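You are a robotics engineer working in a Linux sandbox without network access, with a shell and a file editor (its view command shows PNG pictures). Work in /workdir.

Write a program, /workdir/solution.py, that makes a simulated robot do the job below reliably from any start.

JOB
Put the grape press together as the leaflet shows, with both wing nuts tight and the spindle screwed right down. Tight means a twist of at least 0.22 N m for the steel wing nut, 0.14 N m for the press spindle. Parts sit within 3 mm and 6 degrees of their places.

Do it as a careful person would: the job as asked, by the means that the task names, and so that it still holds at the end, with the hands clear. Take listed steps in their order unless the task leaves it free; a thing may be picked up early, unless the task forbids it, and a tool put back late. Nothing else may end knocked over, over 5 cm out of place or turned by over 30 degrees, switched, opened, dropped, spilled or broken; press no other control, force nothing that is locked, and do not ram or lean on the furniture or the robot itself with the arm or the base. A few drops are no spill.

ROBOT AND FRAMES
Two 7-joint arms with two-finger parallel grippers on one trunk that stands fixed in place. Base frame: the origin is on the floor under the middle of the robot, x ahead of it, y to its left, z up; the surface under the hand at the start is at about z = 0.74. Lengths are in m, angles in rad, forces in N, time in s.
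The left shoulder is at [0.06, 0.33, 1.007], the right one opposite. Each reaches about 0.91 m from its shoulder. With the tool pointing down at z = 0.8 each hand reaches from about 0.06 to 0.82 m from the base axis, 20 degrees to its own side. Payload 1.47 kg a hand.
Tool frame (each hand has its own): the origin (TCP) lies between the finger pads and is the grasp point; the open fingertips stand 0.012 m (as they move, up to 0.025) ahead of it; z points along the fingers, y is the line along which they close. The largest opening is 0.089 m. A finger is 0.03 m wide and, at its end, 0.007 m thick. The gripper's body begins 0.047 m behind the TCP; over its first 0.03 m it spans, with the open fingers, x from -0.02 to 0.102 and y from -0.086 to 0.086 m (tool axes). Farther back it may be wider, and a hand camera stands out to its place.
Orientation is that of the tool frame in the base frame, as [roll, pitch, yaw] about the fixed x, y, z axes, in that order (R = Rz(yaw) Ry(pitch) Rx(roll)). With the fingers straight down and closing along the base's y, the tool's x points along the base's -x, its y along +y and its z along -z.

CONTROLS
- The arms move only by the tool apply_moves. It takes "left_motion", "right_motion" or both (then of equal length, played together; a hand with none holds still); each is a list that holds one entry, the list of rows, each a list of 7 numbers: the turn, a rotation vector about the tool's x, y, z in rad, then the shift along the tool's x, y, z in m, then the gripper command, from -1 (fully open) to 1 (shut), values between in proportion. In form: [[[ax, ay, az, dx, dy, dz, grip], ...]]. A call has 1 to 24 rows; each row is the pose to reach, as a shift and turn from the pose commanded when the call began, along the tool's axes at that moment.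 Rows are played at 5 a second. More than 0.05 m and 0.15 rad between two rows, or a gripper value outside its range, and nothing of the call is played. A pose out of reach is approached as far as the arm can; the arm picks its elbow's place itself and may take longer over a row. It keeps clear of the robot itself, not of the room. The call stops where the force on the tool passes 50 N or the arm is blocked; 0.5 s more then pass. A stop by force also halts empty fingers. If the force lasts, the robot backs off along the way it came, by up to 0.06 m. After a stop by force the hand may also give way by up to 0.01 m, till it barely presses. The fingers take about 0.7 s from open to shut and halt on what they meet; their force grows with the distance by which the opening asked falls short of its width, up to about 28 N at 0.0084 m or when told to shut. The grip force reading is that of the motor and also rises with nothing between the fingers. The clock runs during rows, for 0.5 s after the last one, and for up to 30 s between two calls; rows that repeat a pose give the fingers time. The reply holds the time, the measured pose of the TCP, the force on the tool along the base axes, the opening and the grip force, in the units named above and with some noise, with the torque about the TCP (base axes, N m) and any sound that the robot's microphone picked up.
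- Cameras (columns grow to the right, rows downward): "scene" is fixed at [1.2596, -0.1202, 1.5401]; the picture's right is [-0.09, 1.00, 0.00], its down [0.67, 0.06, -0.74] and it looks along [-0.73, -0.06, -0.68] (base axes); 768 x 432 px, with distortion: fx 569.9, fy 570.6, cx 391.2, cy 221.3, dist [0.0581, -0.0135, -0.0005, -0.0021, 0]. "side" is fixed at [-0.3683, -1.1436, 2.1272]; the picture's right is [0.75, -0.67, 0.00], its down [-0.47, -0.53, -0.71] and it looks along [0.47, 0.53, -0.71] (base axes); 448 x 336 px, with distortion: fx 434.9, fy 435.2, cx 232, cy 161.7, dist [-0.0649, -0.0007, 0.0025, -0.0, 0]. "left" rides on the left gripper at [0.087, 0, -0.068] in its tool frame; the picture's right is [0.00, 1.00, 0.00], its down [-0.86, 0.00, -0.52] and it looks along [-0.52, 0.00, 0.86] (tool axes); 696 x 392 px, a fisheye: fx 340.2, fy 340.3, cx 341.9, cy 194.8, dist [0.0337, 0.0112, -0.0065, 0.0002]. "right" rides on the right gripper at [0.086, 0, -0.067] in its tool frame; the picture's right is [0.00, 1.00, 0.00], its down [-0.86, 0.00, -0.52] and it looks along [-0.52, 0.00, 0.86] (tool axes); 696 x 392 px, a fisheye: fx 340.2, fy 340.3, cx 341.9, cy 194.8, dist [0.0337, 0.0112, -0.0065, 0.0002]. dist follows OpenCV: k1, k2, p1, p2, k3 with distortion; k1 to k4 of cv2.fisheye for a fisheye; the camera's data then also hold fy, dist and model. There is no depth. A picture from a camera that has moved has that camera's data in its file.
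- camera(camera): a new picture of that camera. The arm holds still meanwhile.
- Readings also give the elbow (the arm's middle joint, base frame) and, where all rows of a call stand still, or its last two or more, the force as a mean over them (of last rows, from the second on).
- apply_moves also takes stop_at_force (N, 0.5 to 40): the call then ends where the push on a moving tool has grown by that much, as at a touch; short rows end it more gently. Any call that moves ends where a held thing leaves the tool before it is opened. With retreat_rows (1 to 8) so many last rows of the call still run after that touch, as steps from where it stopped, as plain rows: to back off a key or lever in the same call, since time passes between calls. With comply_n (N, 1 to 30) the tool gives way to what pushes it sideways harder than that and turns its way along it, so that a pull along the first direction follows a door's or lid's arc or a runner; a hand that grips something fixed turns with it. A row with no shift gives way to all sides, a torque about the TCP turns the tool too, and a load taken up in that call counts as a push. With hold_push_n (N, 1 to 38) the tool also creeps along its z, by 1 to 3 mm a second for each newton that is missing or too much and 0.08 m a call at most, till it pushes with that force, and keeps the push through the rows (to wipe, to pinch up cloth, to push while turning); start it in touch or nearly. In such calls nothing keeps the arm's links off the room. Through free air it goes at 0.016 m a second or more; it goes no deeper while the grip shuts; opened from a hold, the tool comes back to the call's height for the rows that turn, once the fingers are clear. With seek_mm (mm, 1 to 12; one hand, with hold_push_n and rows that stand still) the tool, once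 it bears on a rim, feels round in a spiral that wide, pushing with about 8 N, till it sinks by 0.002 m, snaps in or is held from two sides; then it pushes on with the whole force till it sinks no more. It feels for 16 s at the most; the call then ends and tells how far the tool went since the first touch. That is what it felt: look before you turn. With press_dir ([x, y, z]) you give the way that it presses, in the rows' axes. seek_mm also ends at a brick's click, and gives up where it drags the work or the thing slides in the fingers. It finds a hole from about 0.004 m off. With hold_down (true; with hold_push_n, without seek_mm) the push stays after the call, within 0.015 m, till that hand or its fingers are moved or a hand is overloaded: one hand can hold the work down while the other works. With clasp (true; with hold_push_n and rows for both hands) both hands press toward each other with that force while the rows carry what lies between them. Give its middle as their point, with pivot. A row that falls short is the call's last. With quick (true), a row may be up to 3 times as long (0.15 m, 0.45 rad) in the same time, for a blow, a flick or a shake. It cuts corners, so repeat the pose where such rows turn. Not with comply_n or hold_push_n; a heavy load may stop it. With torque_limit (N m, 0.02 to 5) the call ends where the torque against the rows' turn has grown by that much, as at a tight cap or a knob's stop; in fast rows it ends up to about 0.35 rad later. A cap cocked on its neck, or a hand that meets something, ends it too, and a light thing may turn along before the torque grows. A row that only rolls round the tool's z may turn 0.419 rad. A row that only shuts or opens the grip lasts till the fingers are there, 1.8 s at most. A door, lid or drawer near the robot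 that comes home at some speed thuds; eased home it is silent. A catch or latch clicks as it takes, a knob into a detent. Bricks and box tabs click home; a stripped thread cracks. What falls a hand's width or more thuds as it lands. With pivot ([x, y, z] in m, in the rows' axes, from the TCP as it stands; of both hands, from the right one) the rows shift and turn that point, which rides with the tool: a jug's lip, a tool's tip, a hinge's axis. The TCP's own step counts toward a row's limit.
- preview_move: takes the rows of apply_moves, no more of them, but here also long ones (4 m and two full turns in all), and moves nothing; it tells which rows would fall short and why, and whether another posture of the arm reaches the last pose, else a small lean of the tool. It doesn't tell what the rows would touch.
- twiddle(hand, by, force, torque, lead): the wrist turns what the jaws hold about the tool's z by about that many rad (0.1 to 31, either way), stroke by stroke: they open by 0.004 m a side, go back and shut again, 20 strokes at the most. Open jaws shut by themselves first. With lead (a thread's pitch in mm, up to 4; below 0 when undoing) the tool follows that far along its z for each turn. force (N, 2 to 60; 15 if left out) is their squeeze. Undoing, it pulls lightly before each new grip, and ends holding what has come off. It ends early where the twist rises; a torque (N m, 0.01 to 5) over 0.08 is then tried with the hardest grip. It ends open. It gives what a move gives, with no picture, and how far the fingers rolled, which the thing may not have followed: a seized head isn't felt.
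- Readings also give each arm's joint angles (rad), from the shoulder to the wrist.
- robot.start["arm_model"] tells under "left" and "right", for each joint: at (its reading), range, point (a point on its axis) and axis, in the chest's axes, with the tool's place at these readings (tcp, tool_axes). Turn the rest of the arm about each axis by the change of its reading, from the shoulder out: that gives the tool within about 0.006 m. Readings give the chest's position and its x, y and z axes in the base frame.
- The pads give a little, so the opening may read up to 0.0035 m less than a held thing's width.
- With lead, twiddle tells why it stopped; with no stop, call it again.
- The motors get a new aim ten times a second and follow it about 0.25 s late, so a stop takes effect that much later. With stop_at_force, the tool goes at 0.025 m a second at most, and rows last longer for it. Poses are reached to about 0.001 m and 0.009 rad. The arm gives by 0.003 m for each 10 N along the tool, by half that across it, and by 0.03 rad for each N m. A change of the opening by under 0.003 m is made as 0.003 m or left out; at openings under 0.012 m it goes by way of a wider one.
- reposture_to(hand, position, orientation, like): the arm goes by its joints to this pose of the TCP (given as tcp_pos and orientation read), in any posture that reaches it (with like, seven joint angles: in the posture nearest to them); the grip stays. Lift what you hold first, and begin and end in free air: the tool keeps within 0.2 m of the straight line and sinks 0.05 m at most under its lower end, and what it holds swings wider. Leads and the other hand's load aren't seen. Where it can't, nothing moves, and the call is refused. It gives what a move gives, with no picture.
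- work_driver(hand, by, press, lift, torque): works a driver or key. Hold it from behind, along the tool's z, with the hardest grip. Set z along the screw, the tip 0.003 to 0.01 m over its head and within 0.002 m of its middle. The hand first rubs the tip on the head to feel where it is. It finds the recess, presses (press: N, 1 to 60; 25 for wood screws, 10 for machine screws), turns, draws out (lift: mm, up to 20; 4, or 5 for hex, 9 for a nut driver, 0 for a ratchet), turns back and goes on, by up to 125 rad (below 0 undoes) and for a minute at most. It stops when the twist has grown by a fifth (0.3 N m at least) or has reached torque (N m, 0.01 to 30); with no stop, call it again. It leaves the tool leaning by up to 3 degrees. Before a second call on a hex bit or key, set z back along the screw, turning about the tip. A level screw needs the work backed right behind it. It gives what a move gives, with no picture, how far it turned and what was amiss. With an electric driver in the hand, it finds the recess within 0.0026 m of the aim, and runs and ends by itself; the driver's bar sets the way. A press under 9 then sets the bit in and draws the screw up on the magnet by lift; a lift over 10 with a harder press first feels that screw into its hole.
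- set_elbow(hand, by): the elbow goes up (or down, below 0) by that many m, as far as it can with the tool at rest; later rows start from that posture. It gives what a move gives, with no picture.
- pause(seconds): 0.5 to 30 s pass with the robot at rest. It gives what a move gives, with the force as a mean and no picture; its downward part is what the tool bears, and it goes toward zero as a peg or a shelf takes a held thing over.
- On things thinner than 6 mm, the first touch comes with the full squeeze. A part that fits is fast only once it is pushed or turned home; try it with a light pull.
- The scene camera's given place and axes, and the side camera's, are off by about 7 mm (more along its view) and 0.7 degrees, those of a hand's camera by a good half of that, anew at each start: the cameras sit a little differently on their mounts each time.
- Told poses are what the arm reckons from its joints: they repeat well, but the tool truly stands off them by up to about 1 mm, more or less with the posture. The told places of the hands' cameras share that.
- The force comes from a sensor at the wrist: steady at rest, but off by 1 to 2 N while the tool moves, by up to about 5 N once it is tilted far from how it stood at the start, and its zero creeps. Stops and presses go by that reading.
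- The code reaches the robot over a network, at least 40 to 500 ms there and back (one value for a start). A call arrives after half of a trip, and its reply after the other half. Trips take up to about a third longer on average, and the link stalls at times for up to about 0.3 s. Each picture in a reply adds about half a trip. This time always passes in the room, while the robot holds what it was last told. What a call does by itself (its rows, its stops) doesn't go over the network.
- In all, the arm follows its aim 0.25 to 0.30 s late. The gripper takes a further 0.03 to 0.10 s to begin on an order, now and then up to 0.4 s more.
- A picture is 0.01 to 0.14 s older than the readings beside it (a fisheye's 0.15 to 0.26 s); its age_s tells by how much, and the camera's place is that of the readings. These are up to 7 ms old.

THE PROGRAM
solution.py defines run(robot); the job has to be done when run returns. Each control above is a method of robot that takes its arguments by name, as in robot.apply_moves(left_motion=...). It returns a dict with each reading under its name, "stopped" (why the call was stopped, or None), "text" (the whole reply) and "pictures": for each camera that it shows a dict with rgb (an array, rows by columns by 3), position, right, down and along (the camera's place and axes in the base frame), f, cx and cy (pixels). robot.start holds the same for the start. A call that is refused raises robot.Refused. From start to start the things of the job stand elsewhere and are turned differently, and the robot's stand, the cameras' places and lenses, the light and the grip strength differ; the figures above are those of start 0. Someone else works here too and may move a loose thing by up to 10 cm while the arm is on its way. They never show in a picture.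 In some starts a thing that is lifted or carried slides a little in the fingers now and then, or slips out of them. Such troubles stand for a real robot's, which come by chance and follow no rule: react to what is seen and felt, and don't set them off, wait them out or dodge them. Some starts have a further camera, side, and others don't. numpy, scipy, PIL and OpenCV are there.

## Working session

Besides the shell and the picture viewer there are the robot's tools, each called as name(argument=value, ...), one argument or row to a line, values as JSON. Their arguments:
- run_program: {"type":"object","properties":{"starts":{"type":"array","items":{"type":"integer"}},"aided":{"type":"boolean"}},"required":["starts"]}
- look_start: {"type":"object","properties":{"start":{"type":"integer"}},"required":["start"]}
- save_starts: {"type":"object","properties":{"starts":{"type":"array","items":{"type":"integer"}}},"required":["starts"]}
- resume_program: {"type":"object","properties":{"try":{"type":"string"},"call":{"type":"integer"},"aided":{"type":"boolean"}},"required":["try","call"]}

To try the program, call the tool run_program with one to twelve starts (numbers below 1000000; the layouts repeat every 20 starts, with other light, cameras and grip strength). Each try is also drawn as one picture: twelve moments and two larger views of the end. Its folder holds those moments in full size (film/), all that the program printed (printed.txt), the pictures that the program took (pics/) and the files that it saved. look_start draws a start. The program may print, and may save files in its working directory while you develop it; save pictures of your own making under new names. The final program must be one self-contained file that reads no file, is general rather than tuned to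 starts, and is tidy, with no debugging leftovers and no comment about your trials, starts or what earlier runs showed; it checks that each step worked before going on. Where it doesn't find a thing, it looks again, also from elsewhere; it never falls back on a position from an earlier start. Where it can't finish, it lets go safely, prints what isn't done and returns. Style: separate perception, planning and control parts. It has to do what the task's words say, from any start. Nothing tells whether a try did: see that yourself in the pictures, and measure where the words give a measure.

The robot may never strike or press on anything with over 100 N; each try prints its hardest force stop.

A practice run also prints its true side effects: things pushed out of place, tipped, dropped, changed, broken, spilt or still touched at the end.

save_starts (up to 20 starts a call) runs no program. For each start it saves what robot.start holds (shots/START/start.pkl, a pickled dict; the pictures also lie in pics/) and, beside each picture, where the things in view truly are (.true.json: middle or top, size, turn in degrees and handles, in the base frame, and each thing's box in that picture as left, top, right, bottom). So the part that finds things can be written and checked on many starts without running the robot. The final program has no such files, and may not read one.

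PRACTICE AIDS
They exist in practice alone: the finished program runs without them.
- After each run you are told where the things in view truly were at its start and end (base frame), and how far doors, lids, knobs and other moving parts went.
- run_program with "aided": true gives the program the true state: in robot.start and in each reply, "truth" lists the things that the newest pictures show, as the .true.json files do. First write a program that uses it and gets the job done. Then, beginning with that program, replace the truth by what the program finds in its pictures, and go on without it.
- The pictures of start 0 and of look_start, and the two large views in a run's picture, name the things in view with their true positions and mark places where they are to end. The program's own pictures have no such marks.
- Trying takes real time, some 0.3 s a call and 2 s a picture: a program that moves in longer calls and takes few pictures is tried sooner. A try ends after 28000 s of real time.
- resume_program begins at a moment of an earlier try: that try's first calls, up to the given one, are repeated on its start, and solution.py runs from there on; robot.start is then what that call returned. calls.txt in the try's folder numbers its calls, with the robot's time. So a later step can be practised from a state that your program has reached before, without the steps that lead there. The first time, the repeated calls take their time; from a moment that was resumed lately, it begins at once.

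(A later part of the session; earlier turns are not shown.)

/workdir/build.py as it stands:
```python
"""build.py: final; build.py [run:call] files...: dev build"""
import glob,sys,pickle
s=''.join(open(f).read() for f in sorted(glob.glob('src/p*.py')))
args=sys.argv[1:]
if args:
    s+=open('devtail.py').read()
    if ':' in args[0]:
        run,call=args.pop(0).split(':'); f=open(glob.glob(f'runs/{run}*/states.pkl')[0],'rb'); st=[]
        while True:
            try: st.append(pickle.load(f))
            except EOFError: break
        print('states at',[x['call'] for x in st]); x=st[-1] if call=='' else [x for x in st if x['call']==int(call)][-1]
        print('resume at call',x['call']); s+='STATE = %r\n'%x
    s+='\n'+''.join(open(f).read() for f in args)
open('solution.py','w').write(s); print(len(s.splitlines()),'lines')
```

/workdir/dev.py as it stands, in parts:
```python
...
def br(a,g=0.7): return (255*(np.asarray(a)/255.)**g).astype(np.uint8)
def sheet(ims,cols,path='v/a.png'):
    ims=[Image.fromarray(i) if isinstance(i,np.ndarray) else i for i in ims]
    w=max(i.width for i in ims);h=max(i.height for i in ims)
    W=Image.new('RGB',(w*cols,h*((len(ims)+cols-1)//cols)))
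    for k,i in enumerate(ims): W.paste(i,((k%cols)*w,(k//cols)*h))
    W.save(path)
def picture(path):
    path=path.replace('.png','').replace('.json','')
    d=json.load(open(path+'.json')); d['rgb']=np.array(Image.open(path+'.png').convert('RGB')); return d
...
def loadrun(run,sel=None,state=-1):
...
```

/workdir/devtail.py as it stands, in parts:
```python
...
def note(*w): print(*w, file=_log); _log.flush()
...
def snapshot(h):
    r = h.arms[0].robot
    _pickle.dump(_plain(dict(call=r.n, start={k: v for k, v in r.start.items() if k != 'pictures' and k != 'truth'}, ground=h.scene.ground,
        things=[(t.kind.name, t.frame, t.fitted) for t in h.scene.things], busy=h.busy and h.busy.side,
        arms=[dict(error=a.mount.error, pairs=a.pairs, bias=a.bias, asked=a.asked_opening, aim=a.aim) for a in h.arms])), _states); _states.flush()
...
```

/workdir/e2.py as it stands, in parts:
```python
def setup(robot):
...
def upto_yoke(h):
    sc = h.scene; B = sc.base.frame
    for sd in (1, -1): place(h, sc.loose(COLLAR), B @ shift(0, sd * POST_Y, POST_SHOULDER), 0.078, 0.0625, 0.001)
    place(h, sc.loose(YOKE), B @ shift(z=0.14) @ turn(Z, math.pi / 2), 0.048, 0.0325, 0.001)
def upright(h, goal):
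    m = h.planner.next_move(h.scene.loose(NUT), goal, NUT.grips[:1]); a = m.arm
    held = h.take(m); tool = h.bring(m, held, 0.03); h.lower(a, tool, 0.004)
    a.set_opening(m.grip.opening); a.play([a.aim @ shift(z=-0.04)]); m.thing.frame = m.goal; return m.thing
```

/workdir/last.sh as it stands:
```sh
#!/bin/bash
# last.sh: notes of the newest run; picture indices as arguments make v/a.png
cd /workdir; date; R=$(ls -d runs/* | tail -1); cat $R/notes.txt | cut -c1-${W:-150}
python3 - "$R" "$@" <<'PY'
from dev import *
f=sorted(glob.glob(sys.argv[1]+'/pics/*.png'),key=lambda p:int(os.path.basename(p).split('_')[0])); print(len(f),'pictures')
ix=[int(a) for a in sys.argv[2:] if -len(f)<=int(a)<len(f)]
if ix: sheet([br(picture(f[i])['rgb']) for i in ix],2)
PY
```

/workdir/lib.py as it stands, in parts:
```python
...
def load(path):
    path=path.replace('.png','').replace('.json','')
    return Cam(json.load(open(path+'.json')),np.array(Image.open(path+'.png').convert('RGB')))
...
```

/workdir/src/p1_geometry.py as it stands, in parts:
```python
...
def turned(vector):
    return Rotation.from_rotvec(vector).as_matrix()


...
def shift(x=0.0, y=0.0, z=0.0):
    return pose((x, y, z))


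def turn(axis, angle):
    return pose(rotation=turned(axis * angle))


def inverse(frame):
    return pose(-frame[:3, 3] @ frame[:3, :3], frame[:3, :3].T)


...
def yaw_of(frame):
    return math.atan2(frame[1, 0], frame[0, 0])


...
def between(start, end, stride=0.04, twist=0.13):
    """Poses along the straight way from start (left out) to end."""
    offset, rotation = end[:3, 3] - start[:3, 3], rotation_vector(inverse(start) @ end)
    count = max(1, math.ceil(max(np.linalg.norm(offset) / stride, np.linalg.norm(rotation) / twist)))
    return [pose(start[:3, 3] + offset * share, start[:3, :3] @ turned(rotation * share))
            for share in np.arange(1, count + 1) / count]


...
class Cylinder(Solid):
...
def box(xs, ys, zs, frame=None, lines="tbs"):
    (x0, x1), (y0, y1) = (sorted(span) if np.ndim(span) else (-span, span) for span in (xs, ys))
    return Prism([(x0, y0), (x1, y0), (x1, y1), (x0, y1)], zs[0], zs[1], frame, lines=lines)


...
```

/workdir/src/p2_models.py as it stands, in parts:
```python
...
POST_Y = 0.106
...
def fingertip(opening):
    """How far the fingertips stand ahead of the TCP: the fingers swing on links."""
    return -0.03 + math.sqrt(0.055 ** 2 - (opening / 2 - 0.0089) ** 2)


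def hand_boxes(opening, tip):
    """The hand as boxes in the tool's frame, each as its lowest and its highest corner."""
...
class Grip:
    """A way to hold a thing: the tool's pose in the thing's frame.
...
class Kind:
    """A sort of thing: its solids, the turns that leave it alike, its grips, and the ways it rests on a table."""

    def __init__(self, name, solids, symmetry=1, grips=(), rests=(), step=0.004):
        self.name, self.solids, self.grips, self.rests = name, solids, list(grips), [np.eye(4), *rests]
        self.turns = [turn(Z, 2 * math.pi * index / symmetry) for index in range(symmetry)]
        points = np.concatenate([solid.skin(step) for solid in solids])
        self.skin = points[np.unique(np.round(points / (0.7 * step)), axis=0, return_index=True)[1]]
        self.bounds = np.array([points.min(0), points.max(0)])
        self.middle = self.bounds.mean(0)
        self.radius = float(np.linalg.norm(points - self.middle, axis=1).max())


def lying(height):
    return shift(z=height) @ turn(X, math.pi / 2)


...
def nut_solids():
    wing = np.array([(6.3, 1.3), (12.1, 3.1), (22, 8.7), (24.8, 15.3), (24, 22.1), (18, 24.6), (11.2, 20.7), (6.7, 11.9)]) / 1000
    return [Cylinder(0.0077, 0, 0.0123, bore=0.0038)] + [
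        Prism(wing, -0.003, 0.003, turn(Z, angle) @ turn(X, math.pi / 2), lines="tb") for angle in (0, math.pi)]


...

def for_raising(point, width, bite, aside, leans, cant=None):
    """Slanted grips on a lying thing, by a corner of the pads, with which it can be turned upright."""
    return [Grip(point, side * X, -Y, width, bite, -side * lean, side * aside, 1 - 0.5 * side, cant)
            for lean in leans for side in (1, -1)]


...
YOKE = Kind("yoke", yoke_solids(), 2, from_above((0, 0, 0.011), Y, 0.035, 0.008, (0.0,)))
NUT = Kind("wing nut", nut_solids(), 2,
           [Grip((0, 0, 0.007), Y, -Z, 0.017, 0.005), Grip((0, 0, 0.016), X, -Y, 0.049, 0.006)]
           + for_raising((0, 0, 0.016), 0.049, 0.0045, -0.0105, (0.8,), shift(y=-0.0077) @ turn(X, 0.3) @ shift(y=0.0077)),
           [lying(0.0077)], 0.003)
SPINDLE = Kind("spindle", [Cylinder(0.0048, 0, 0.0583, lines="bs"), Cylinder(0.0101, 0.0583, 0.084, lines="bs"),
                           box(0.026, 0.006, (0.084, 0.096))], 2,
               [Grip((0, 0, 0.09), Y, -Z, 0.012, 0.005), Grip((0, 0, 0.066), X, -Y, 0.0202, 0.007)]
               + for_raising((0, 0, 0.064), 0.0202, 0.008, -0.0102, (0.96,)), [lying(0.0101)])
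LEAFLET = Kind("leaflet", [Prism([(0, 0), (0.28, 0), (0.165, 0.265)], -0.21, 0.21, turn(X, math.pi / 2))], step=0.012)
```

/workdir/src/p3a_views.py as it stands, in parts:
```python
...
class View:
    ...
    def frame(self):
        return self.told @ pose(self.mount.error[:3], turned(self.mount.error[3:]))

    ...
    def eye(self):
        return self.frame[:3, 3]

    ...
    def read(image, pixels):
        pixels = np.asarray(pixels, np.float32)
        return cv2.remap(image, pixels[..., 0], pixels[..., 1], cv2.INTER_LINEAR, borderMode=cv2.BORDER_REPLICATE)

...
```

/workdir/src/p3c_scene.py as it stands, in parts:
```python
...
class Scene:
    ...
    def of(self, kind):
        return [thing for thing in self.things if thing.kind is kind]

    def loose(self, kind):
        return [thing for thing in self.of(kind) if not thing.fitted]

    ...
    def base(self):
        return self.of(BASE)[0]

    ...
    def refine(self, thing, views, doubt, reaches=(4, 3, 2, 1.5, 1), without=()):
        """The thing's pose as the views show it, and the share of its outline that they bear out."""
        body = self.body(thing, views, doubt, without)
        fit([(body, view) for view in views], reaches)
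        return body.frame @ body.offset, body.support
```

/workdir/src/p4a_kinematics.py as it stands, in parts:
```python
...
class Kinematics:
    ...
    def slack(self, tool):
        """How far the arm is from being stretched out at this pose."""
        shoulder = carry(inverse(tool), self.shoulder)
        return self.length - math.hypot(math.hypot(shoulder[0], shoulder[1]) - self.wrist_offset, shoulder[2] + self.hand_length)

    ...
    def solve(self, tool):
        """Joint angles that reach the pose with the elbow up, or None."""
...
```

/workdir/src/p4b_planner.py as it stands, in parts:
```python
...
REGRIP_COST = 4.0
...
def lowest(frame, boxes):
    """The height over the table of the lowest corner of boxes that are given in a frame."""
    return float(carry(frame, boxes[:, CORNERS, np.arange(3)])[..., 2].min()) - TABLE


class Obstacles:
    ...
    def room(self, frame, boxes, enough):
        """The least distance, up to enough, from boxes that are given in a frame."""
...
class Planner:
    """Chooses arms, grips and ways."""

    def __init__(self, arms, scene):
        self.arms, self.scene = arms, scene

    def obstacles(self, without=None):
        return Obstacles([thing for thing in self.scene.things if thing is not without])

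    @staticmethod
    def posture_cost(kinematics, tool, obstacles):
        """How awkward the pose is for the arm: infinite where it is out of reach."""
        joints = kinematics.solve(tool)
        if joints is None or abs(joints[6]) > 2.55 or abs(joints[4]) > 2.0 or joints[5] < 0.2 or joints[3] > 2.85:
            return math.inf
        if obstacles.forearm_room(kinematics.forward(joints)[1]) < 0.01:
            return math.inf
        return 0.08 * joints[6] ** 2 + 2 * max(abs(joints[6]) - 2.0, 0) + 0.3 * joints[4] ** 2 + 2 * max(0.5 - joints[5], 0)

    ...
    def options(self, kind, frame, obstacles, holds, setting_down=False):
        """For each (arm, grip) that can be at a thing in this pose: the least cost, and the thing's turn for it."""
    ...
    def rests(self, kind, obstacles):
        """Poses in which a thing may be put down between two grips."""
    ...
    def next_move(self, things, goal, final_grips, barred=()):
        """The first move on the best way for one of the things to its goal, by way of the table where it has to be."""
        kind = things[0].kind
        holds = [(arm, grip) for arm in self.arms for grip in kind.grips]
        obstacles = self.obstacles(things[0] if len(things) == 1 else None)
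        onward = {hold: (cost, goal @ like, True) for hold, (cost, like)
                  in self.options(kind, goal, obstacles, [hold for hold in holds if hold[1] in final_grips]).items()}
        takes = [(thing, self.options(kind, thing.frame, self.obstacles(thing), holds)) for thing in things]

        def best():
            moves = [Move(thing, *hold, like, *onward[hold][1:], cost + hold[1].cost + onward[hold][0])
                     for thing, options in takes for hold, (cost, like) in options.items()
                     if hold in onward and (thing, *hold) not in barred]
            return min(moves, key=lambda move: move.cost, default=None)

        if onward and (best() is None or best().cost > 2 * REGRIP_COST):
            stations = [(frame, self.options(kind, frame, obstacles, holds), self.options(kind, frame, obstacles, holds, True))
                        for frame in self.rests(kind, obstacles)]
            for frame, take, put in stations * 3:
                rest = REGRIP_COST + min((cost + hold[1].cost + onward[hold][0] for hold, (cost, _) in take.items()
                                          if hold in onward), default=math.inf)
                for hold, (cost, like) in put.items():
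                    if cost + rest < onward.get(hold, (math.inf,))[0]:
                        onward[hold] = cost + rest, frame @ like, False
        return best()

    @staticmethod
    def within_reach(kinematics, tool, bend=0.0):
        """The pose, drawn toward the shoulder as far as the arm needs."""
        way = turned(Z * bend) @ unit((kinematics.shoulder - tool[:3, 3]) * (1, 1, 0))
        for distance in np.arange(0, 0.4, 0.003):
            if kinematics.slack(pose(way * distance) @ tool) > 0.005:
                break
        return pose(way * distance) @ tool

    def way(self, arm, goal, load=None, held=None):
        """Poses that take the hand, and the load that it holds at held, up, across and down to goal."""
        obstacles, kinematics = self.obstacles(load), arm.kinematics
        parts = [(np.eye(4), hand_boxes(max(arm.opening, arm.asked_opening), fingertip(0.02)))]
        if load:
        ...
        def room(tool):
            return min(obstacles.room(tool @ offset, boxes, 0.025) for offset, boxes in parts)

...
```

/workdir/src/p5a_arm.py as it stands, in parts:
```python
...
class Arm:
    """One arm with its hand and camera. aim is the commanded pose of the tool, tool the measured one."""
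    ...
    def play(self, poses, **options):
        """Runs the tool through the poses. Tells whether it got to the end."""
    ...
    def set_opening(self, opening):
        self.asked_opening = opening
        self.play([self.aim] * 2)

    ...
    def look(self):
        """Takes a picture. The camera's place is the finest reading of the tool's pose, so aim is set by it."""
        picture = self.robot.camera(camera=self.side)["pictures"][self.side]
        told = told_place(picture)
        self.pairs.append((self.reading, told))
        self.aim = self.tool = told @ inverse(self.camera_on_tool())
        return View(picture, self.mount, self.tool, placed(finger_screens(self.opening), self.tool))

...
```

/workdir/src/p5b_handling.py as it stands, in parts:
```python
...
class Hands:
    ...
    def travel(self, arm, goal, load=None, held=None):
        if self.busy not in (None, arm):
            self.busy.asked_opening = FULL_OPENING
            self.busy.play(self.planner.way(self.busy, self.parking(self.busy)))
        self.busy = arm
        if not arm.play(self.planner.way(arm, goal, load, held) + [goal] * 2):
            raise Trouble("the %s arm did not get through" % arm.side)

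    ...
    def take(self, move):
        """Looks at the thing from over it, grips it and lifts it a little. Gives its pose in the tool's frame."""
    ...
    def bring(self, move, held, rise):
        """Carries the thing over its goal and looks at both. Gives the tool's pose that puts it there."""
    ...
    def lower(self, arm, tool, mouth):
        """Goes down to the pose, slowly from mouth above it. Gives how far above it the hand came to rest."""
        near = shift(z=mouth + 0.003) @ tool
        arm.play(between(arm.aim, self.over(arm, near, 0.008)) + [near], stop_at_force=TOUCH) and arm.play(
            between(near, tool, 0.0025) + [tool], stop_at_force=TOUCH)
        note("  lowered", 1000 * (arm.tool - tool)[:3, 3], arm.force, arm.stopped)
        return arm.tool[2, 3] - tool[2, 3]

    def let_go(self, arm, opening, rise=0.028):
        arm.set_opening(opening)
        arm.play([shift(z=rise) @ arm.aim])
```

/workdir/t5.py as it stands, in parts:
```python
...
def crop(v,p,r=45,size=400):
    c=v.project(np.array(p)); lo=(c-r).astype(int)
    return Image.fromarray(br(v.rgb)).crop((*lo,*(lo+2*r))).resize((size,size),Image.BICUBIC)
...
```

```bash
cd /workdir; W=260 ./last.sh -5 -4 -3 -1
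```

```text
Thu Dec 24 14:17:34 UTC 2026
plan right 0 True 0.32 cpu 0.7 t 440.6 call 197
take collar right moved [-0.976 -0.279 -0.158] support 0.78
  width 0.0219 force [ 0.39 -0.03 -0.11]
  lifted 0.0219 force [ 0.1 -0.1 -1. ] [0.   0.   0.01]
  in hand [-0.258  0.011 -0.378] [-0.001 -0.003  0.   ] support 0.98 119
  base moved [ 0.315 -0.13  -0.264] support 0.84
  [207] apply_moves stopped in row 5 (right hand): the force on the tool changed by as muc 
  lowered [ 0.472  0.377 61.343] [ 0.1  0.1 -1.1] stopped in row 5 (right hand): the force on the tool changed by as much as was asked; the commanded pose now lies on the row's line, as far along as the tool got
  [208] apply_moves stopped in row 2 (right hand): it sank and bears again, or is held fro {'the right tool went since the first touch': [0.0009, -0.0006, -0.0005]}
  seek [ 0.672 -0.523 -0.257] [-0.58 -0.39  2.56] 21.80000000000001
plan right 1 True 0.73 cpu 0.4 t 485.6 call 210
take collar right moved [ 0.214 -0.654 -0.153] support 0.79
  width 0.0219 force [ 0.29 -0.06 -0.02]
  lifted 0.0219 force [ 0.1  0.1 -1.5] [-0.04  0.    0.01]
  in hand [-0.63   0.012 -0.197] [-0.001 -0.005 -0.   ] support 0.89 120
  base moved [ 0.062 -0.294 -0.165] support 0.83
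  lowered [0.62  0.304 1.59 ] [ 0.2 -0.3  1.7] None
plan right 0 True 0.4 cpu 0.0 t 514.4 call 223
take yoke right moved [0.739 0.167 0.089] support 0.82
  width 0.0340 force [-0.12 -0.11 -0.09]
  lifted 0.0340 force [ 0.1 -0.4 -5.7] [0.05 0.01 0.  ]
  in hand [-0.689  0.075  0.328] [-0.002  0.008  0.002] support 0.86 442
  base moved [-0.121 -0.609 -0.022] support 0.81
  lowered [0.597 0.326 0.939] [ 0.7 -0.2 -4.1] None
take wing nut right moved [-0.777 -0.224 -0.074] support 0.93
  width 0.0481 force [ 0.11 -0.13 -0.24]
  lifted 0.0481 force [ 0.3 -0.4  0.1] [ 0.05  0.   -0.05]
  in hand [0.857 0.006 0.292] [-0.     0.001 -0.   ] support 0.75 201
  lowered [ 1.103 -0.462  0.541] [ 0.4 -0.2  0. ] None
second 0 True
take wing nut right moved [ 1.306 -0.848  0.008] support 0.52
  width 0.0175 force [ 0.18 -0.21  0.03]
  lifted 0.0175 force [ 0.5 -0.2 -0.4] [ 0.02  0.06 -0.01]
  in hand [ 0.389 -0.011  0.352] [ 0.  0. -0.] support 0.42 198
  base moved [-0.012 -0.368  0.191] support 0.83
over foot [-1.132 -0.281  4.687] F [ 0.11 -0.37 -0.72] T [ 0.04 -0.01  0.  ] w 0.0175 j7 0.07 None
z 0.0030 foot [-0.083 -0.464  3.381] F [ 0.1  -0.24 -0.53] T [ 0.02  0.   -0.01] w 0.0175 j7 0.07 None
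z 0.0020 foot [ 0.017 -0.264  2.081] F [ 0.05 -0.28 -0.39] T [ 0.02  0.01 -0.01] w 0.0175 j7 0.07 None
z 0.0010 foot [-0.083 -0.464  0.881] F [ 0.11 -0.19 -0.48] T [ 0.02  0.   -0.01] w 0.0175 j7 0.07 None
z 0.0000 foot [ 0.117 -0.664  0.081] F [ 0.02 -0.17 -0.41] T [0.03 0.01 0.01] w 0.0175 j7 0.07 None
z -0.0010 foot [ 0.171 -0.364 -0.918] F [ 0.67 -0.14  0.3 ] T [ 0.04 -0.01  0.  ] w 0.0175 j7 0.07 None
z -0.0020 foot [ 0.471 -0.364 -1.718] F [ 1.22 -0.19  0.91] T [0.03 0.   0.  ] w 0.0175 j7 0.07 None
z -0.0030 foot [ 0.417 -0.564 -3.019] F [ 0.91 -0.13 -0.33] T [ 0.01 -0.02  0.  ] w 0.0175 j7 0.07 None
z -0.0040 foot [ 0.317 -0.464 -4.219] F [ 0.29 -0.17 -0.43] T [0.02 0.01 0.01] w 0.0175 j7 0.07 None
z -0.0050 foot [ 0.517 -0.364 -5.519] F [ 0.18 -0.25 -0.52] T [0.02 0.   0.  ] w 0.0175 j7 0.07 None
z -0.0060 foot [ 0.826 -0.265 -6.017] F [ 0.87 -0.17 -0.53] T [ 0.05 -0.04  0.  ] w 0.0175 j7 0.07 None
z -0.0070 foot [ 0.826 -0.265 -6.517] F [ 2.75 -0.09 -0.03] T [ 0.03 -0.05  0.01] w 0.0175 j7 0.07 None
time: 608.1
left_tcp_pos: [0.396, 0.5486, 1.0829]
left_orientation: [-3.14, 0.002, 0.003]
left_wrist_force: [0.4, -0.6, -1.1]
left_mean force: [0.33, -0.47, -0.99]
left_ft_torque: [0.09, 0.04, -0.01]
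left_width: 0.0888
left_grip_force: 0.0
left_joint angles: [-0.243, -0.274, -0.283, 1.981, -0.079, 1.426, -0.501]
left_elbow: [0.026, 0.3371, 1.303]
right_tcp_pos: [0.575, -0.306, 0.9314]
right_orientation: [-3.137, -0.004, -0.007]
right_wrist_force: [2.9, -0.1, 0.0]
right_mean force: [2.75, -0.09, -0.03]
right_ft_torque: [0.03, -0.05, 0.01]
right_width: 0.0175
right_grip_force: 28.1
right_joint angles: [-0.119, 0.183, 0.173, 1.925, -0.03, 1.031, 0.075]
right_elbow: [0.1641, -0.333, 1.286]
right joints allow a turn about the tool's z of: [2.967, -3.142]
chest position: [0.0, 0.0001, 1.007]
chest axes: [[1.0, 0.0, -0.0001], [0.0, 1.0, 0.0], [0.0001, 0.0, 1.0]]
turn foot [ 0.649 -1.002 -7.624] F [ 2.09 -0.53 -0.34] T [ 0.   -0.06 -0.02] w 0.0175 j7 1.11 None
turn foot [-0.212 -1.037 -7.824] F [ 0.57 -0.25 -2.3 ] T [ 0.04 -0.05 -0.04] w 0.0175 j7 2.15 None
turn foot [-0.719 -0.263 -8.021] F [ 1.08 -0.53 -2.83] T [ 0.1  -0.02 -0.02] w 0.0175 j7 3.05 None
pull foot [-0.719 -0.272 -8.027] F [ 1.58 -0.16 -7.68] T [ 0.09 -0.05 -0.01] w 0.0175 j7 3.05 None
pull foot [-0.619 -0.326 -7.927] F [  1.24  -0.07 -11.19] T [ 0.07 -0.04 -0.01] w 0.0175 j7 3.05 None
pull foot [-0.674 -0.326 -7.926] F [  1.4    0.07 -14.13] T [ 0.05 -0.05  0.  ] w 0.0175 j7 3.05 None
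15 pictures
```

View /workdir/v/a.png

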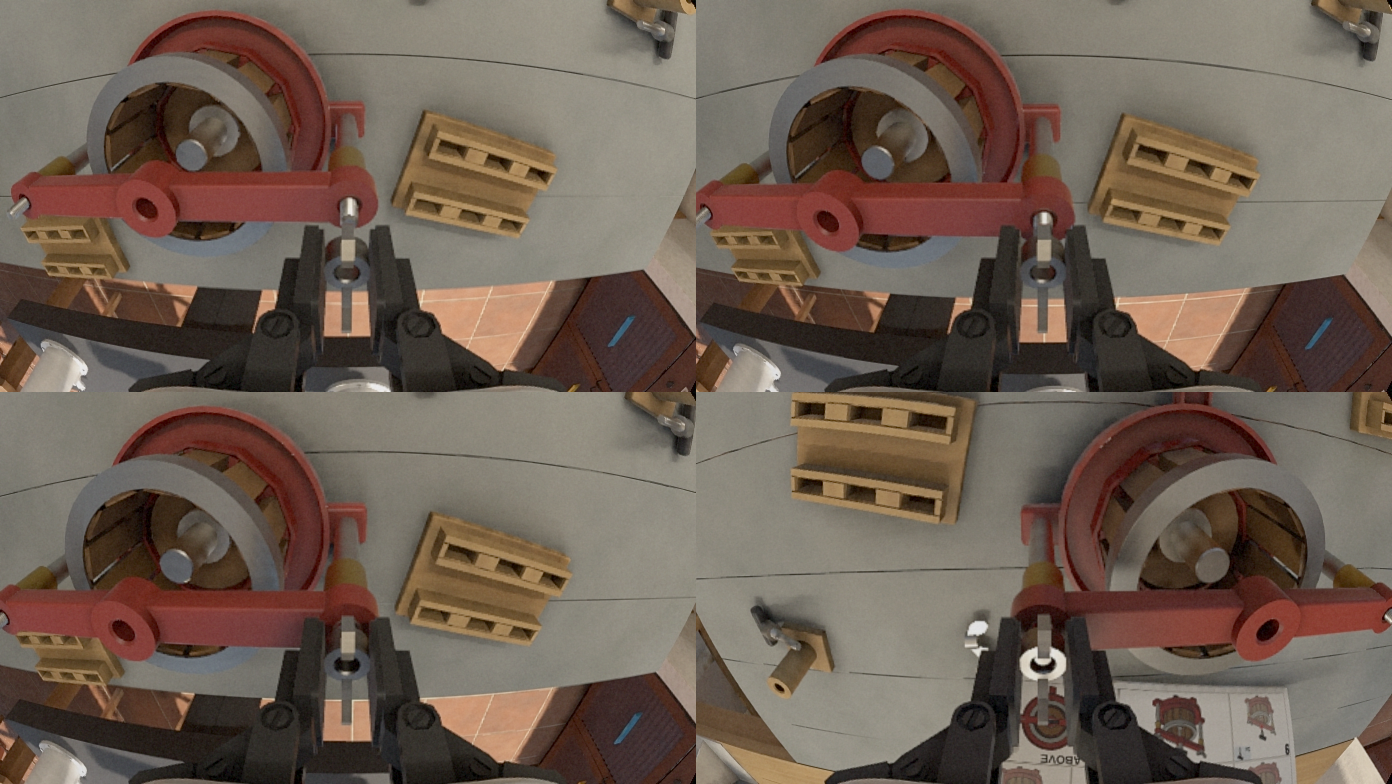

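```bash
cd /workdir
cat > t11.py <<'E'
from dev import *
sc,views=loadrun('runs/014_start0',sel=[])
st=pickle.load(open('shots/0/start.pkl','rb')); st['stopped']=None
class R: start=st
arms=[Arm(R,s) for s in ('left','right')]
P=Planner(arms,sc); B=sc.base.frame; sp=sc.of(SPINDLE)[0]; ob=P.obstacles(sp); a=arms[1]
for i,g in enumerate(SPINDLE.grips):
    for like in SPINDLE.turns:
        T=sp.frame@like@g.tool; bx=hand_boxes(g.opening,fingertip(g.width))
        print(i,'z',T[:3,2],'slack %.3f low %.4f %.4f fing %.4f hand %.4f'%(a.kinematics.slack(T),lowest(T,bx),lowest(T,bx[8:]),ob.room(T,bx[[0,1,4,5]],.008),ob.room(T,bx[8:],.02)),P.posture_cost(a.kinematics,T,ob))
ims=[]
for n in range(20):
    p=picture(f'shots/{n}/pics/000_scene'); ims.append(Image.fromarray(br(p['rgb'])).crop((0,170,400,432)).resize((480,314),Image.BICUBIC))
sheet(ims,4)
E
python3 t11.py
```

```text
0 z [-0.0332  0.9206  0.3892] slack -0.223 low -0.1530 -0.1530 fing 0.0080 hand 0.0200 inf
0 z [-0.0332  0.9206  0.3892] slack -0.223 low -0.1530 -0.1530 fing 0.0080 hand 0.0200 inf
1 z [-0.0098  0.3891 -0.9212] slack -0.021 low 0.0071 0.0714 fing 0.0048 hand 0.0200 inf
1 z [ 0.0098 -0.3891  0.9212] slack -0.102 low -0.2823 -0.2823 fing -0.0054 hand 0.0200 inf
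2 z [-0.0328  0.9773 -0.2095] slack -0.149 low -0.0017 -0.0017 fing 0.0040 hand 0.0200 inf
2 z [-0.0216  0.531   0.8471] slack -0.197 low -0.2698 -0.2698 fing -0.0054 hand 0.0200 inf
3 z [-0.0328  0.9773 -0.2095] slack -0.149 low -0.0632 -0.0632 fing 0.0040 hand 0.0200 inf
3 z [-0.0216  0.531   0.8471] slack -0.197 low -0.2698 -0.2698 fing -0.0054 hand 0.0200 inf
```

View /workdir/v/a.png

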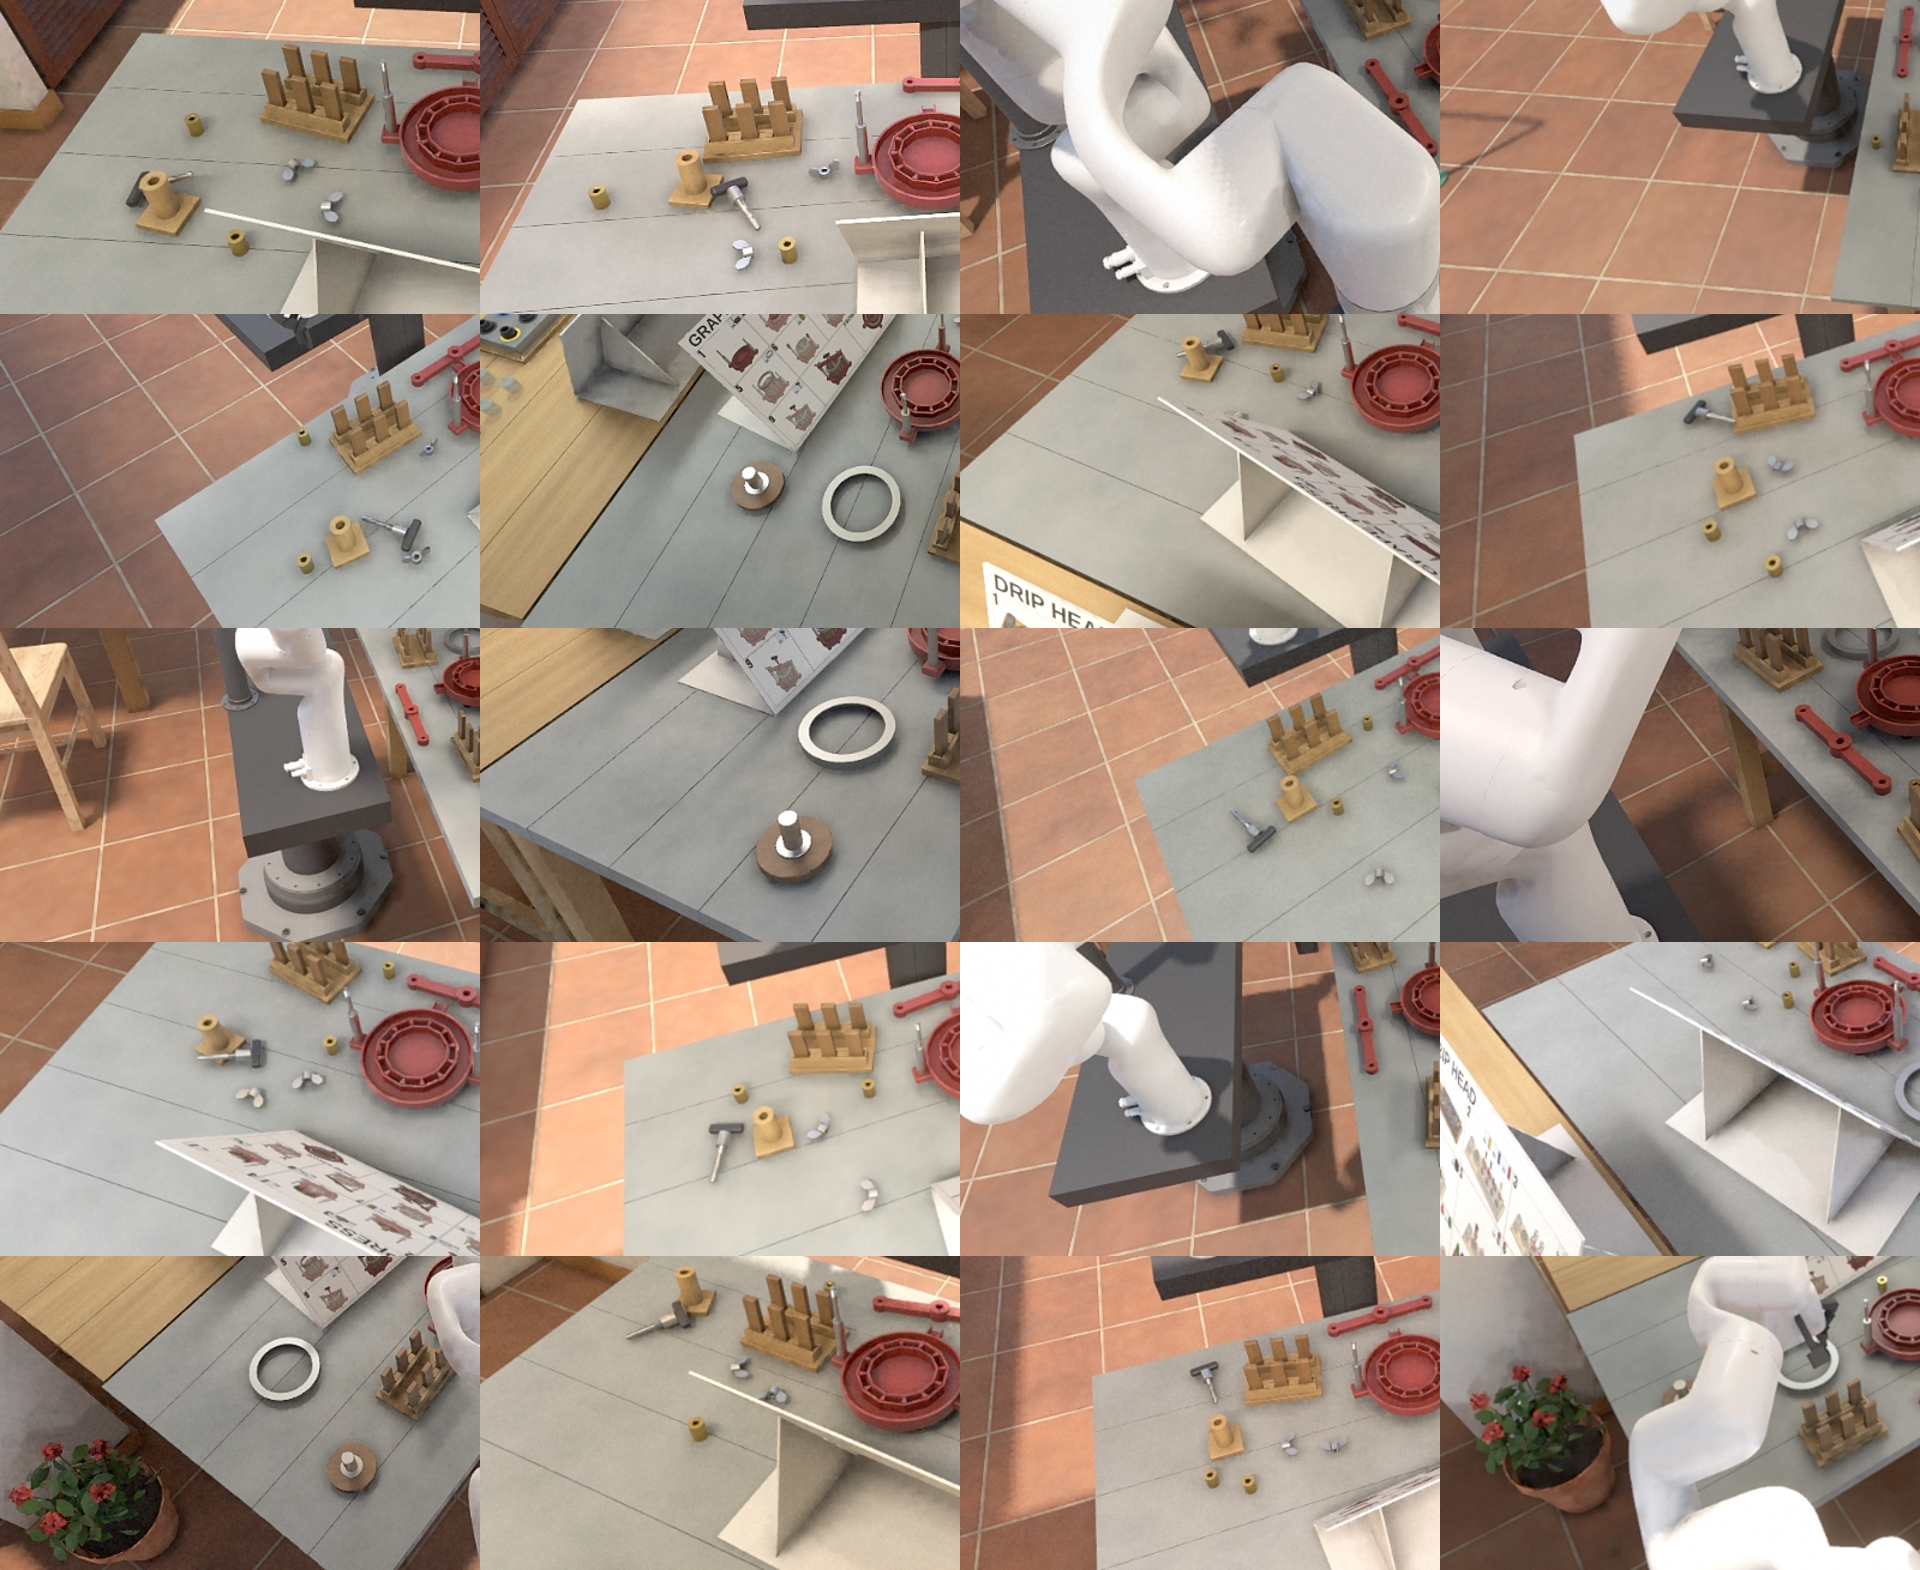

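```bash
cd /workdir; python3 - <<'E'
import re
s=open('src/p2_models.py').read()
s=s.replace('''        self.name, self.solids, self.grips, self.rests = name, solids, list(grips), [np.eye(4), *rests]''','''        self.name, self.solids, self.grips, self.rests = name, solids, list(grips), list(rests)''')
s=s.replace("grips=(), rests=(), step=0.004","grips=(), rests=(np.eye(4),), step=0.004")
s=s.replace('''def for_raising(''','''def from_side(point, width, bite, leans, rolls=(0.0,), cost=0.0):
    """Grips from above on a lying thing."""
    return [Grip(point, turned(Z * roll) @ X * side, turned(Z * roll) @ -Y, width, bite, lean, cost=cost + 2 * abs(lean) + abs(roll))
            for lean in leans for roll in rolls for side in (1, -1)]


def for_raising(''')
i=s.index('NUT = Kind'); j=s.index('LEAFLET = Kind')
s=s[:i]+'''NUT = Kind("wing nut", nut_solids(), 2,
           [Grip((0, 0, 0.007), Y, -Z, 0.017, 0.0035)]
           + for_raising((0, 0, 0.016), 0.049, 0.0045, -0.0105, (0.8,), shift(y=-0.0077) @ turn(X, 0.3) @ shift(y=0.0077))
           + from_side((0, 0, 0.016), 0.049, 0.006, (0.0,)), [np.eye(4), lying(0.0077)], 0.003)
SPINDLE = Kind("spindle", [Cylinder(0.0048, 0, 0.0583, lines="bs"), Cylinder(0.0101, 0.0583, 0.084, lines="bs"),
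                           box(0.026, 0.006, (0.084, 0.096))], 2,
               for_raising((0, 0, 0.064), 0.0202, 0.008, -0.0102, (0.96,))
               + from_side((0, 0, 0.066), 0.0202, 0.005, (0.0, -0.25, 0.25), (0.0, -0.35, 0.35))
               + from_side((0, 0, 0.04), 0.0096, 0.004, (0.0,), (0.0, -0.35, 0.35), 2.0)
               + from_side((0, 0, 0.09), 0.052, 0.004, (0.0,), cost=1.0), [lying(0.0101)])
HANDLE_GRIP = Grip((0, 0, 0.09), Y, -Z, 0.012, 0.005)
'''+s[j:]
open('src/p2_models.py','w').write(s)
s=open('src/p4b_planner.py').read()
i=s.index("        if onward and (best() is None"); j=s.index("    @staticmethod\n    def within_reach")
s=s[:i]+'''        if onward and (best() is None or best().cost > 2 * REGRIP_COST):
            stations, newest = self.rests(kind, obstacles), list(onward)
            for last in (False, True):
                wanted = [hold for hold in holds if not last or any(hold in options for _, options in takes)]
                newest = self.lead_back(kind, stations, obstacles, onward, newest, wanted)
        return best()

    def lead_back(self, kind, stations, obstacles, onward, holds, wanted):
        """Adds to onward the wanted holds that can put the thing down where one of the given holds can take it up."""
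        ways = []
        for frame in stations:
            costs = [cost + hold[1].cost + onward[hold][0] for hold, (cost, _) in self.options(kind, frame, obstacles, holds).items()]
            if costs:
                ways.append((REGRIP_COST + min(costs), frame))
        added = set()
        for rest, frame in sorted(ways, key=lambda way: way[0]):
            hopeful = [hold for hold in wanted if rest + 0.5 < onward.get(hold, (math.inf,))[0]]
            for hold, (cost, like) in self.options(kind, frame, obstacles, hopeful, True).items():
                if cost + rest < onward.get(hold, (math.inf,))[0]:
                    onward[hold] = cost + rest, frame @ like, False
                    added.add(hold)
        return [hold for hold in wanted if hold in added]

'''+s[j:]
open('src/p4b_planner.py','w').write(s)
E
cat > t11.py <<'E'
from dev import *
sc,views=loadrun('runs/014_start0',sel=[])
st=pickle.load(open('shots/0/start.pkl','rb')); st['stopped']=None
class R: start=st
arms=[Arm(R,s) for s in ('left','right')]
P=Planner(arms,sc); B=sc.base.frame
for kind,goal,fg in ((NUT,B@shift(0,POST_Y,0.171),1),(SPINDLE,B@shift(z=0.12),2)):
    things=sc.loose(kind)
    for it in range(3):
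        t=time.time(); m=P.next_move(things,goal,kind.grips[:fg])
        if m is None: print(kind.name,None); break
        T=m.thing.frame@m.turn@m.grip.tool; G=m.goal@m.grip.cant@m.grip.tool
        print(kind.name,m.arm.side,kind.grips.index(m.grip),m.final,round(m.cost,2),'from',m.thing.frame[:3,3],'z',T[:3,2],'to',m.goal[:3,3],m.goal[:3,2],'z',G[:3,2],m.arm.kinematics.solve(T),m.arm.kinematics.solve(G),'%.1f'%(time.time()-t))
        m.thing.frame=m.goal; things=[m.thing]
        if m.final: break
E
python3 t11.py
```

```text
wing nut right 1 False 7.28 from [ 0.6289 -0.4446  0.7477] z [-0.4888 -0.5251 -0.6967] to [0.57 0.14 0.74] [0. 0. 1.] z [ 0.3207 -0.3207 -0.8912] [ 0.0554  1.2783  0.      0.687  -0.5335  1.7818  2.4281] [ 0.9041  1.1109  0.      0.9408 -0.5048  1.1973 -1.2389] 0.7
wing nut right 0 True 0.01 from [0.57 0.14 0.74] z [ 0.  0. -1.] to [ 0.5753 -0.0943  0.911 ] [0. 0. 1.] z [ 0.  0. -1.] [ 0.7445  1.0405  0.      1.0255  0.0001  1.0755 -0.041 ] [0.4289 0.3451 0.     1.6741 0.0001 1.1224 0.4288] 0.0
spindle right 9 False 9.12 from [ 0.6861 -0.5602  0.7852] z [-0.0013  0.1492 -0.9888] to [0.6639 0.0061 0.7501] [-0.7071  0.7071  0.    ] z [-0.1749  0.1749 -0.9689] [-0.4798  1.1324  0.      0.8175  0.1387  1.265   1.0096] [ 0.5195  1.0311  0.      1.0417  0.2648  1.1492 -1.9554] 3.7
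spindle right 0 True 2.27 from [0.6639 0.0061 0.7501] z [ 0.5793 -0.5793 -0.5735] to [ 0.5753 -0.2003  0.86  ] [0. 0. 1.] z [ 0.      0.5735 -0.8192] [ 0.8849  1.1064  0.      1.1165 -1.0159  1.2835  2.1722] [-0.0148  0.2325  0.      1.9383  0.7     1.098   1.1863] 0.1
```

```bash
cd /workdir; cat > e7.py <<'E'
def strokes(h, a, B, held, tool, grip, seat, want, wide):
    st = lambda w: note(w, 'foot', 1000 * (inverse(B) @ a.tool @ held)[:3, 3], 'F', a.force, 'T', a.torque, 'w', a.opening, 'j7 %.2f' % a.joints[6], 't', a.reply['time'], a.stopped and a.stopped[:60])
    st('start')
    for i in range(30):
        start = a.aim; left = (inverse(B) @ a.tool @ held)[2, 3] - seat; n = 8 if left > 0.003 else 24
        done = not a.play([start @ turn(Z, math.pi * k / n) for k in range(1, n + 1)], torque_limit=0.1); st('turn %d' % i)
        if done: break
        z = a.tool[2, 3]; a.set_opening(wide); a.play([a.aim @ turn(Z, -math.pi * k / 8) for k in range(1, 9)])
        a.asked_opening = grip.opening; a.play([shift(z=z - a.aim[2, 3]) @ a.aim] * 2); a.set_opening(0); st('   shut')
    note(a.reply['text'][-900:])
    for i in range(25):
        a.play([a.aim @ turn(Z, 0.03)] * 3); st('  more')
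        if abs(a.torque[2]) > want: break
    a.look(); h.let_go(a, wide, 0.04); a.look()
def centred(a, tool):
    j = a.kinematics.solve(tool); return tool @ turn(Z, -math.pi / 2 - j[6])
def run(robot):
    h = setup(robot); sc = h.scene; B = sc.base.frame; L, R = h.arms
    goal = B @ shift(0, -POST_Y, 0.1725); upto_yoke(h); nut = upright(h, goal)
    m = h.planner.next_move([nut], goal, NUT.grips[:1]); a = m.arm
    m.goal = centred(a, m.goal @ m.grip.tool) @ inverse(m.grip.tool)
    held = h.take(m); tool = h.bring(m, held, 0.02); held = inverse(a.tool) @ nut.frame
    h.lower(a, shift(z=-0.011) @ tool, 0.011)
    strokes(h, a, B, held, tool, m.grip, 0.156, 0.3, 0.06); nut.frame = shift(z=-0.0165) @ m.goal; nut.fitted = True
    goal = B @ shift(z=0.125); sp = sc.of(SPINDLE)[0]
    for i in range(3):
        m = h.planner.next_move([sp], goal, SPINDLE.grips[:2]); a = m.arm; note('plan', SPINDLE.grips.index(m.grip), m.final)
        held = h.take(m); tool = h.bring(m, held, 0.05 if m.final else 0.03); h.lower(a, tool, 0.04 if m.final else 0.005); a.look()
        a.set_opening(m.grip.opening); a.look(); a.play([a.aim @ shift(z=-0.04)]); sp.frame = m.goal
        if m.final: break
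    g = HANDLE_GRIP; a.asked_opening = 0.06; T = sp.frame @ g.tool; h.travel(a, shift(z=0.04) @ T); v = a.look()
    sp.frame, s = sc.refine(sp, [v], (0.0005, 0.0005, 0.01, 0.01, 0.01, 0.3), (16, 10, 6, 4, 3, 2)); note('spindle', (inverse(B) @ sp.frame)[:3], s)
    snapshot(h)
    T = B @ shift(z=(inverse(B) @ sp.frame)[2, 3]) @ turn(Z, yaw_of(inverse(B) @ sp.frame)) @ g.tool
    T = min((T, T @ turn(Z, math.pi)), key=lambda t: abs(a.kinematics.solve(t)[6] + 1.2))
    h.travel(a, shift(z=0.03) @ T); a.asked_opening = g.opening; a.play(between(a.aim, T, 0.005), stop_at_force=5); a.set_opening(0)
    a.play(between(a.aim, shift(z=-0.015) @ T, 0.002), stop_at_force=3)
    strokes(h, a, B, inverse(g.tool), T, g, 0.1037, 0.2, 0.064)
E
python3 build.py 014:197 s0.py e2.py e7.py
```

```text
states at [197, 209, 222, 234, 238]
resume at call 197
1181 lines
```

resume_program(
  try="014_start0",
  call=197,
)

```text
start 0: the program crashed; ended at 523 s after 33 calls; force stops 0; side effects: none; picture: runs/019_start0/film.png
truly, at the start (base frame, m): oak stave middle [0.385, 0.109, 0.796], turned -86.0 degrees; oak stave middle [0.389, 0.061, 0.796], turned -86.0 degrees; oak stave middle [0.392, 0.013, 0.796], turned -86.0 degrees; oak stave middle [0.445, 0.113, 0.796], turned -86.0 degrees; oak stave middle [0.449, 0.065, 0.796], turned -86.0 degrees; oak stave middle [0.452, 0.017, 0.796], turned -86.0 degrees; oak stave middle [0.495, -0.383, 0.796], turned -103.0 degrees; oak stave middle [0.484, -0.429, 0.796], turned -103.0 degrees; oak stave middle [0.473, -0.476, 0.796], turned -103.0 degrees; oak stave middle [0.554, -0.397, 0.796], turned -103.0 degrees; oak stave middle [0.542, -0.443, 0.796], turned -103.0 degrees; oak stave middle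 [0.531, -0.49, 0.796], turned -103.0 degrees; pressing plate middle [0.593, 0.241, 0.773], turned 109.0 degrees; basket hoop middle [0.618, 0.059, 0.748], turned -89.0 degrees; press yoke middle [0.391, -0.185, 0.751], turned -91.0 degrees; brass collar middle [0.767, -0.475, 0.755], turned -53.0 degrees
truly, at the end (base frame, m): oak stave middle [0.631, -0.185, 0.812], turned 105.0 degrees; oak stave middle [0.631, -0.215, 0.812], turned -105.0 degrees; oak stave middle [0.616, -0.241, 0.812], turned -135.0 degrees; oak stave middle [0.616, -0.159, 0.812], turned 135.0 degrees; oak stave middle [0.59, -0.144, 0.812], turned 165.0 degrees; oak stave middle [0.59, -0.256, 0.812], turned -165.0 degrees; oak stave middle [0.534, -0.159, 0.812], turned -135.0 degrees; oak stave middle [0.534, -0.241, 0.812], turned -45.0 degrees; oak stave middle [0.56, -0.256, 0.812], turned -15.0 degrees; oak stave middle [0.519, -0.215, 0.812], turned 105.0 degrees; oak stave middle [0.519, -0.185, 0.812], turned 76.0 degrees; oak stave middle [0.56, -0.144, 0.812], turned 15.0 degrees; pressing plate middle [0.575, -0.2, 0.803], turned 110.0 degrees; basket hoop middle [0.575, -0.2, 0.849], turned -73.0 degrees; press yoke middle [0.394, -0.186, 0.751], turned -91.0 degrees; brass collar middle [0.769, -0.504, 0.751], turned 166.0 degrees
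DIVERGED left [ 0.004  0.002 -0.003]
Traceback (most recent call last):
  File "solution.py", line 1162, in run
    goal = B @ shift(0, -POST_Y, 0.1725); upto_yoke(h); nut = upright(h, goal)
                                          ~~~~~~~~~^^^
  File "solution.py", line 1139, in upto_yoke
    place(h, sc.loose(YOKE), B @ shift(z=0.14) @ turn(Z, math.pi / 2), 0.048, 0.0325, 0.001)
    ~~~~~^^^^^^^^^^^^^^^^^^^^^^^^^^^^^^^^^^^^^^^^^^^^^^^^^^^^^^^^^^^^^^^^^^^^^^^^^^^^^^^^^^^
  File "solution.py", line 1130, in place
    held = h.take(m); tool = h.bring(m, held, rise); gap = h.lower(m.arm, shift(z=-over) @ tool, mouth + over)
                             ~~~~~~~^^^^^^^^^^^^^^^
  File "solution.py", line 1022, in bring
    self.travel(arm, self.over(arm, goal @ inverse(held), rise), thing, held)
    ~~~~~~~~~~~^^^^^^^^^^^^^^^^^^^^^^^^^^^^^^^^^^^^^^^^^^^^^^^^^^^^^^^^^^^^^^
  File "solution.py", line 986, in travel
    raise Trouble("the %s arm did not get through" % arm.side)
<run_path>.Trouble: the right arm did not get through
```

```bash
cd /workdir; W=200 ./last.sh -8 -7 -6 -5 -4 -3 -2 -1 | tail -n +24
```

```text
  [230] apply_moves stopped in row 4 (right hand): the held thing left the tool; the comma 
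6 pictures
```

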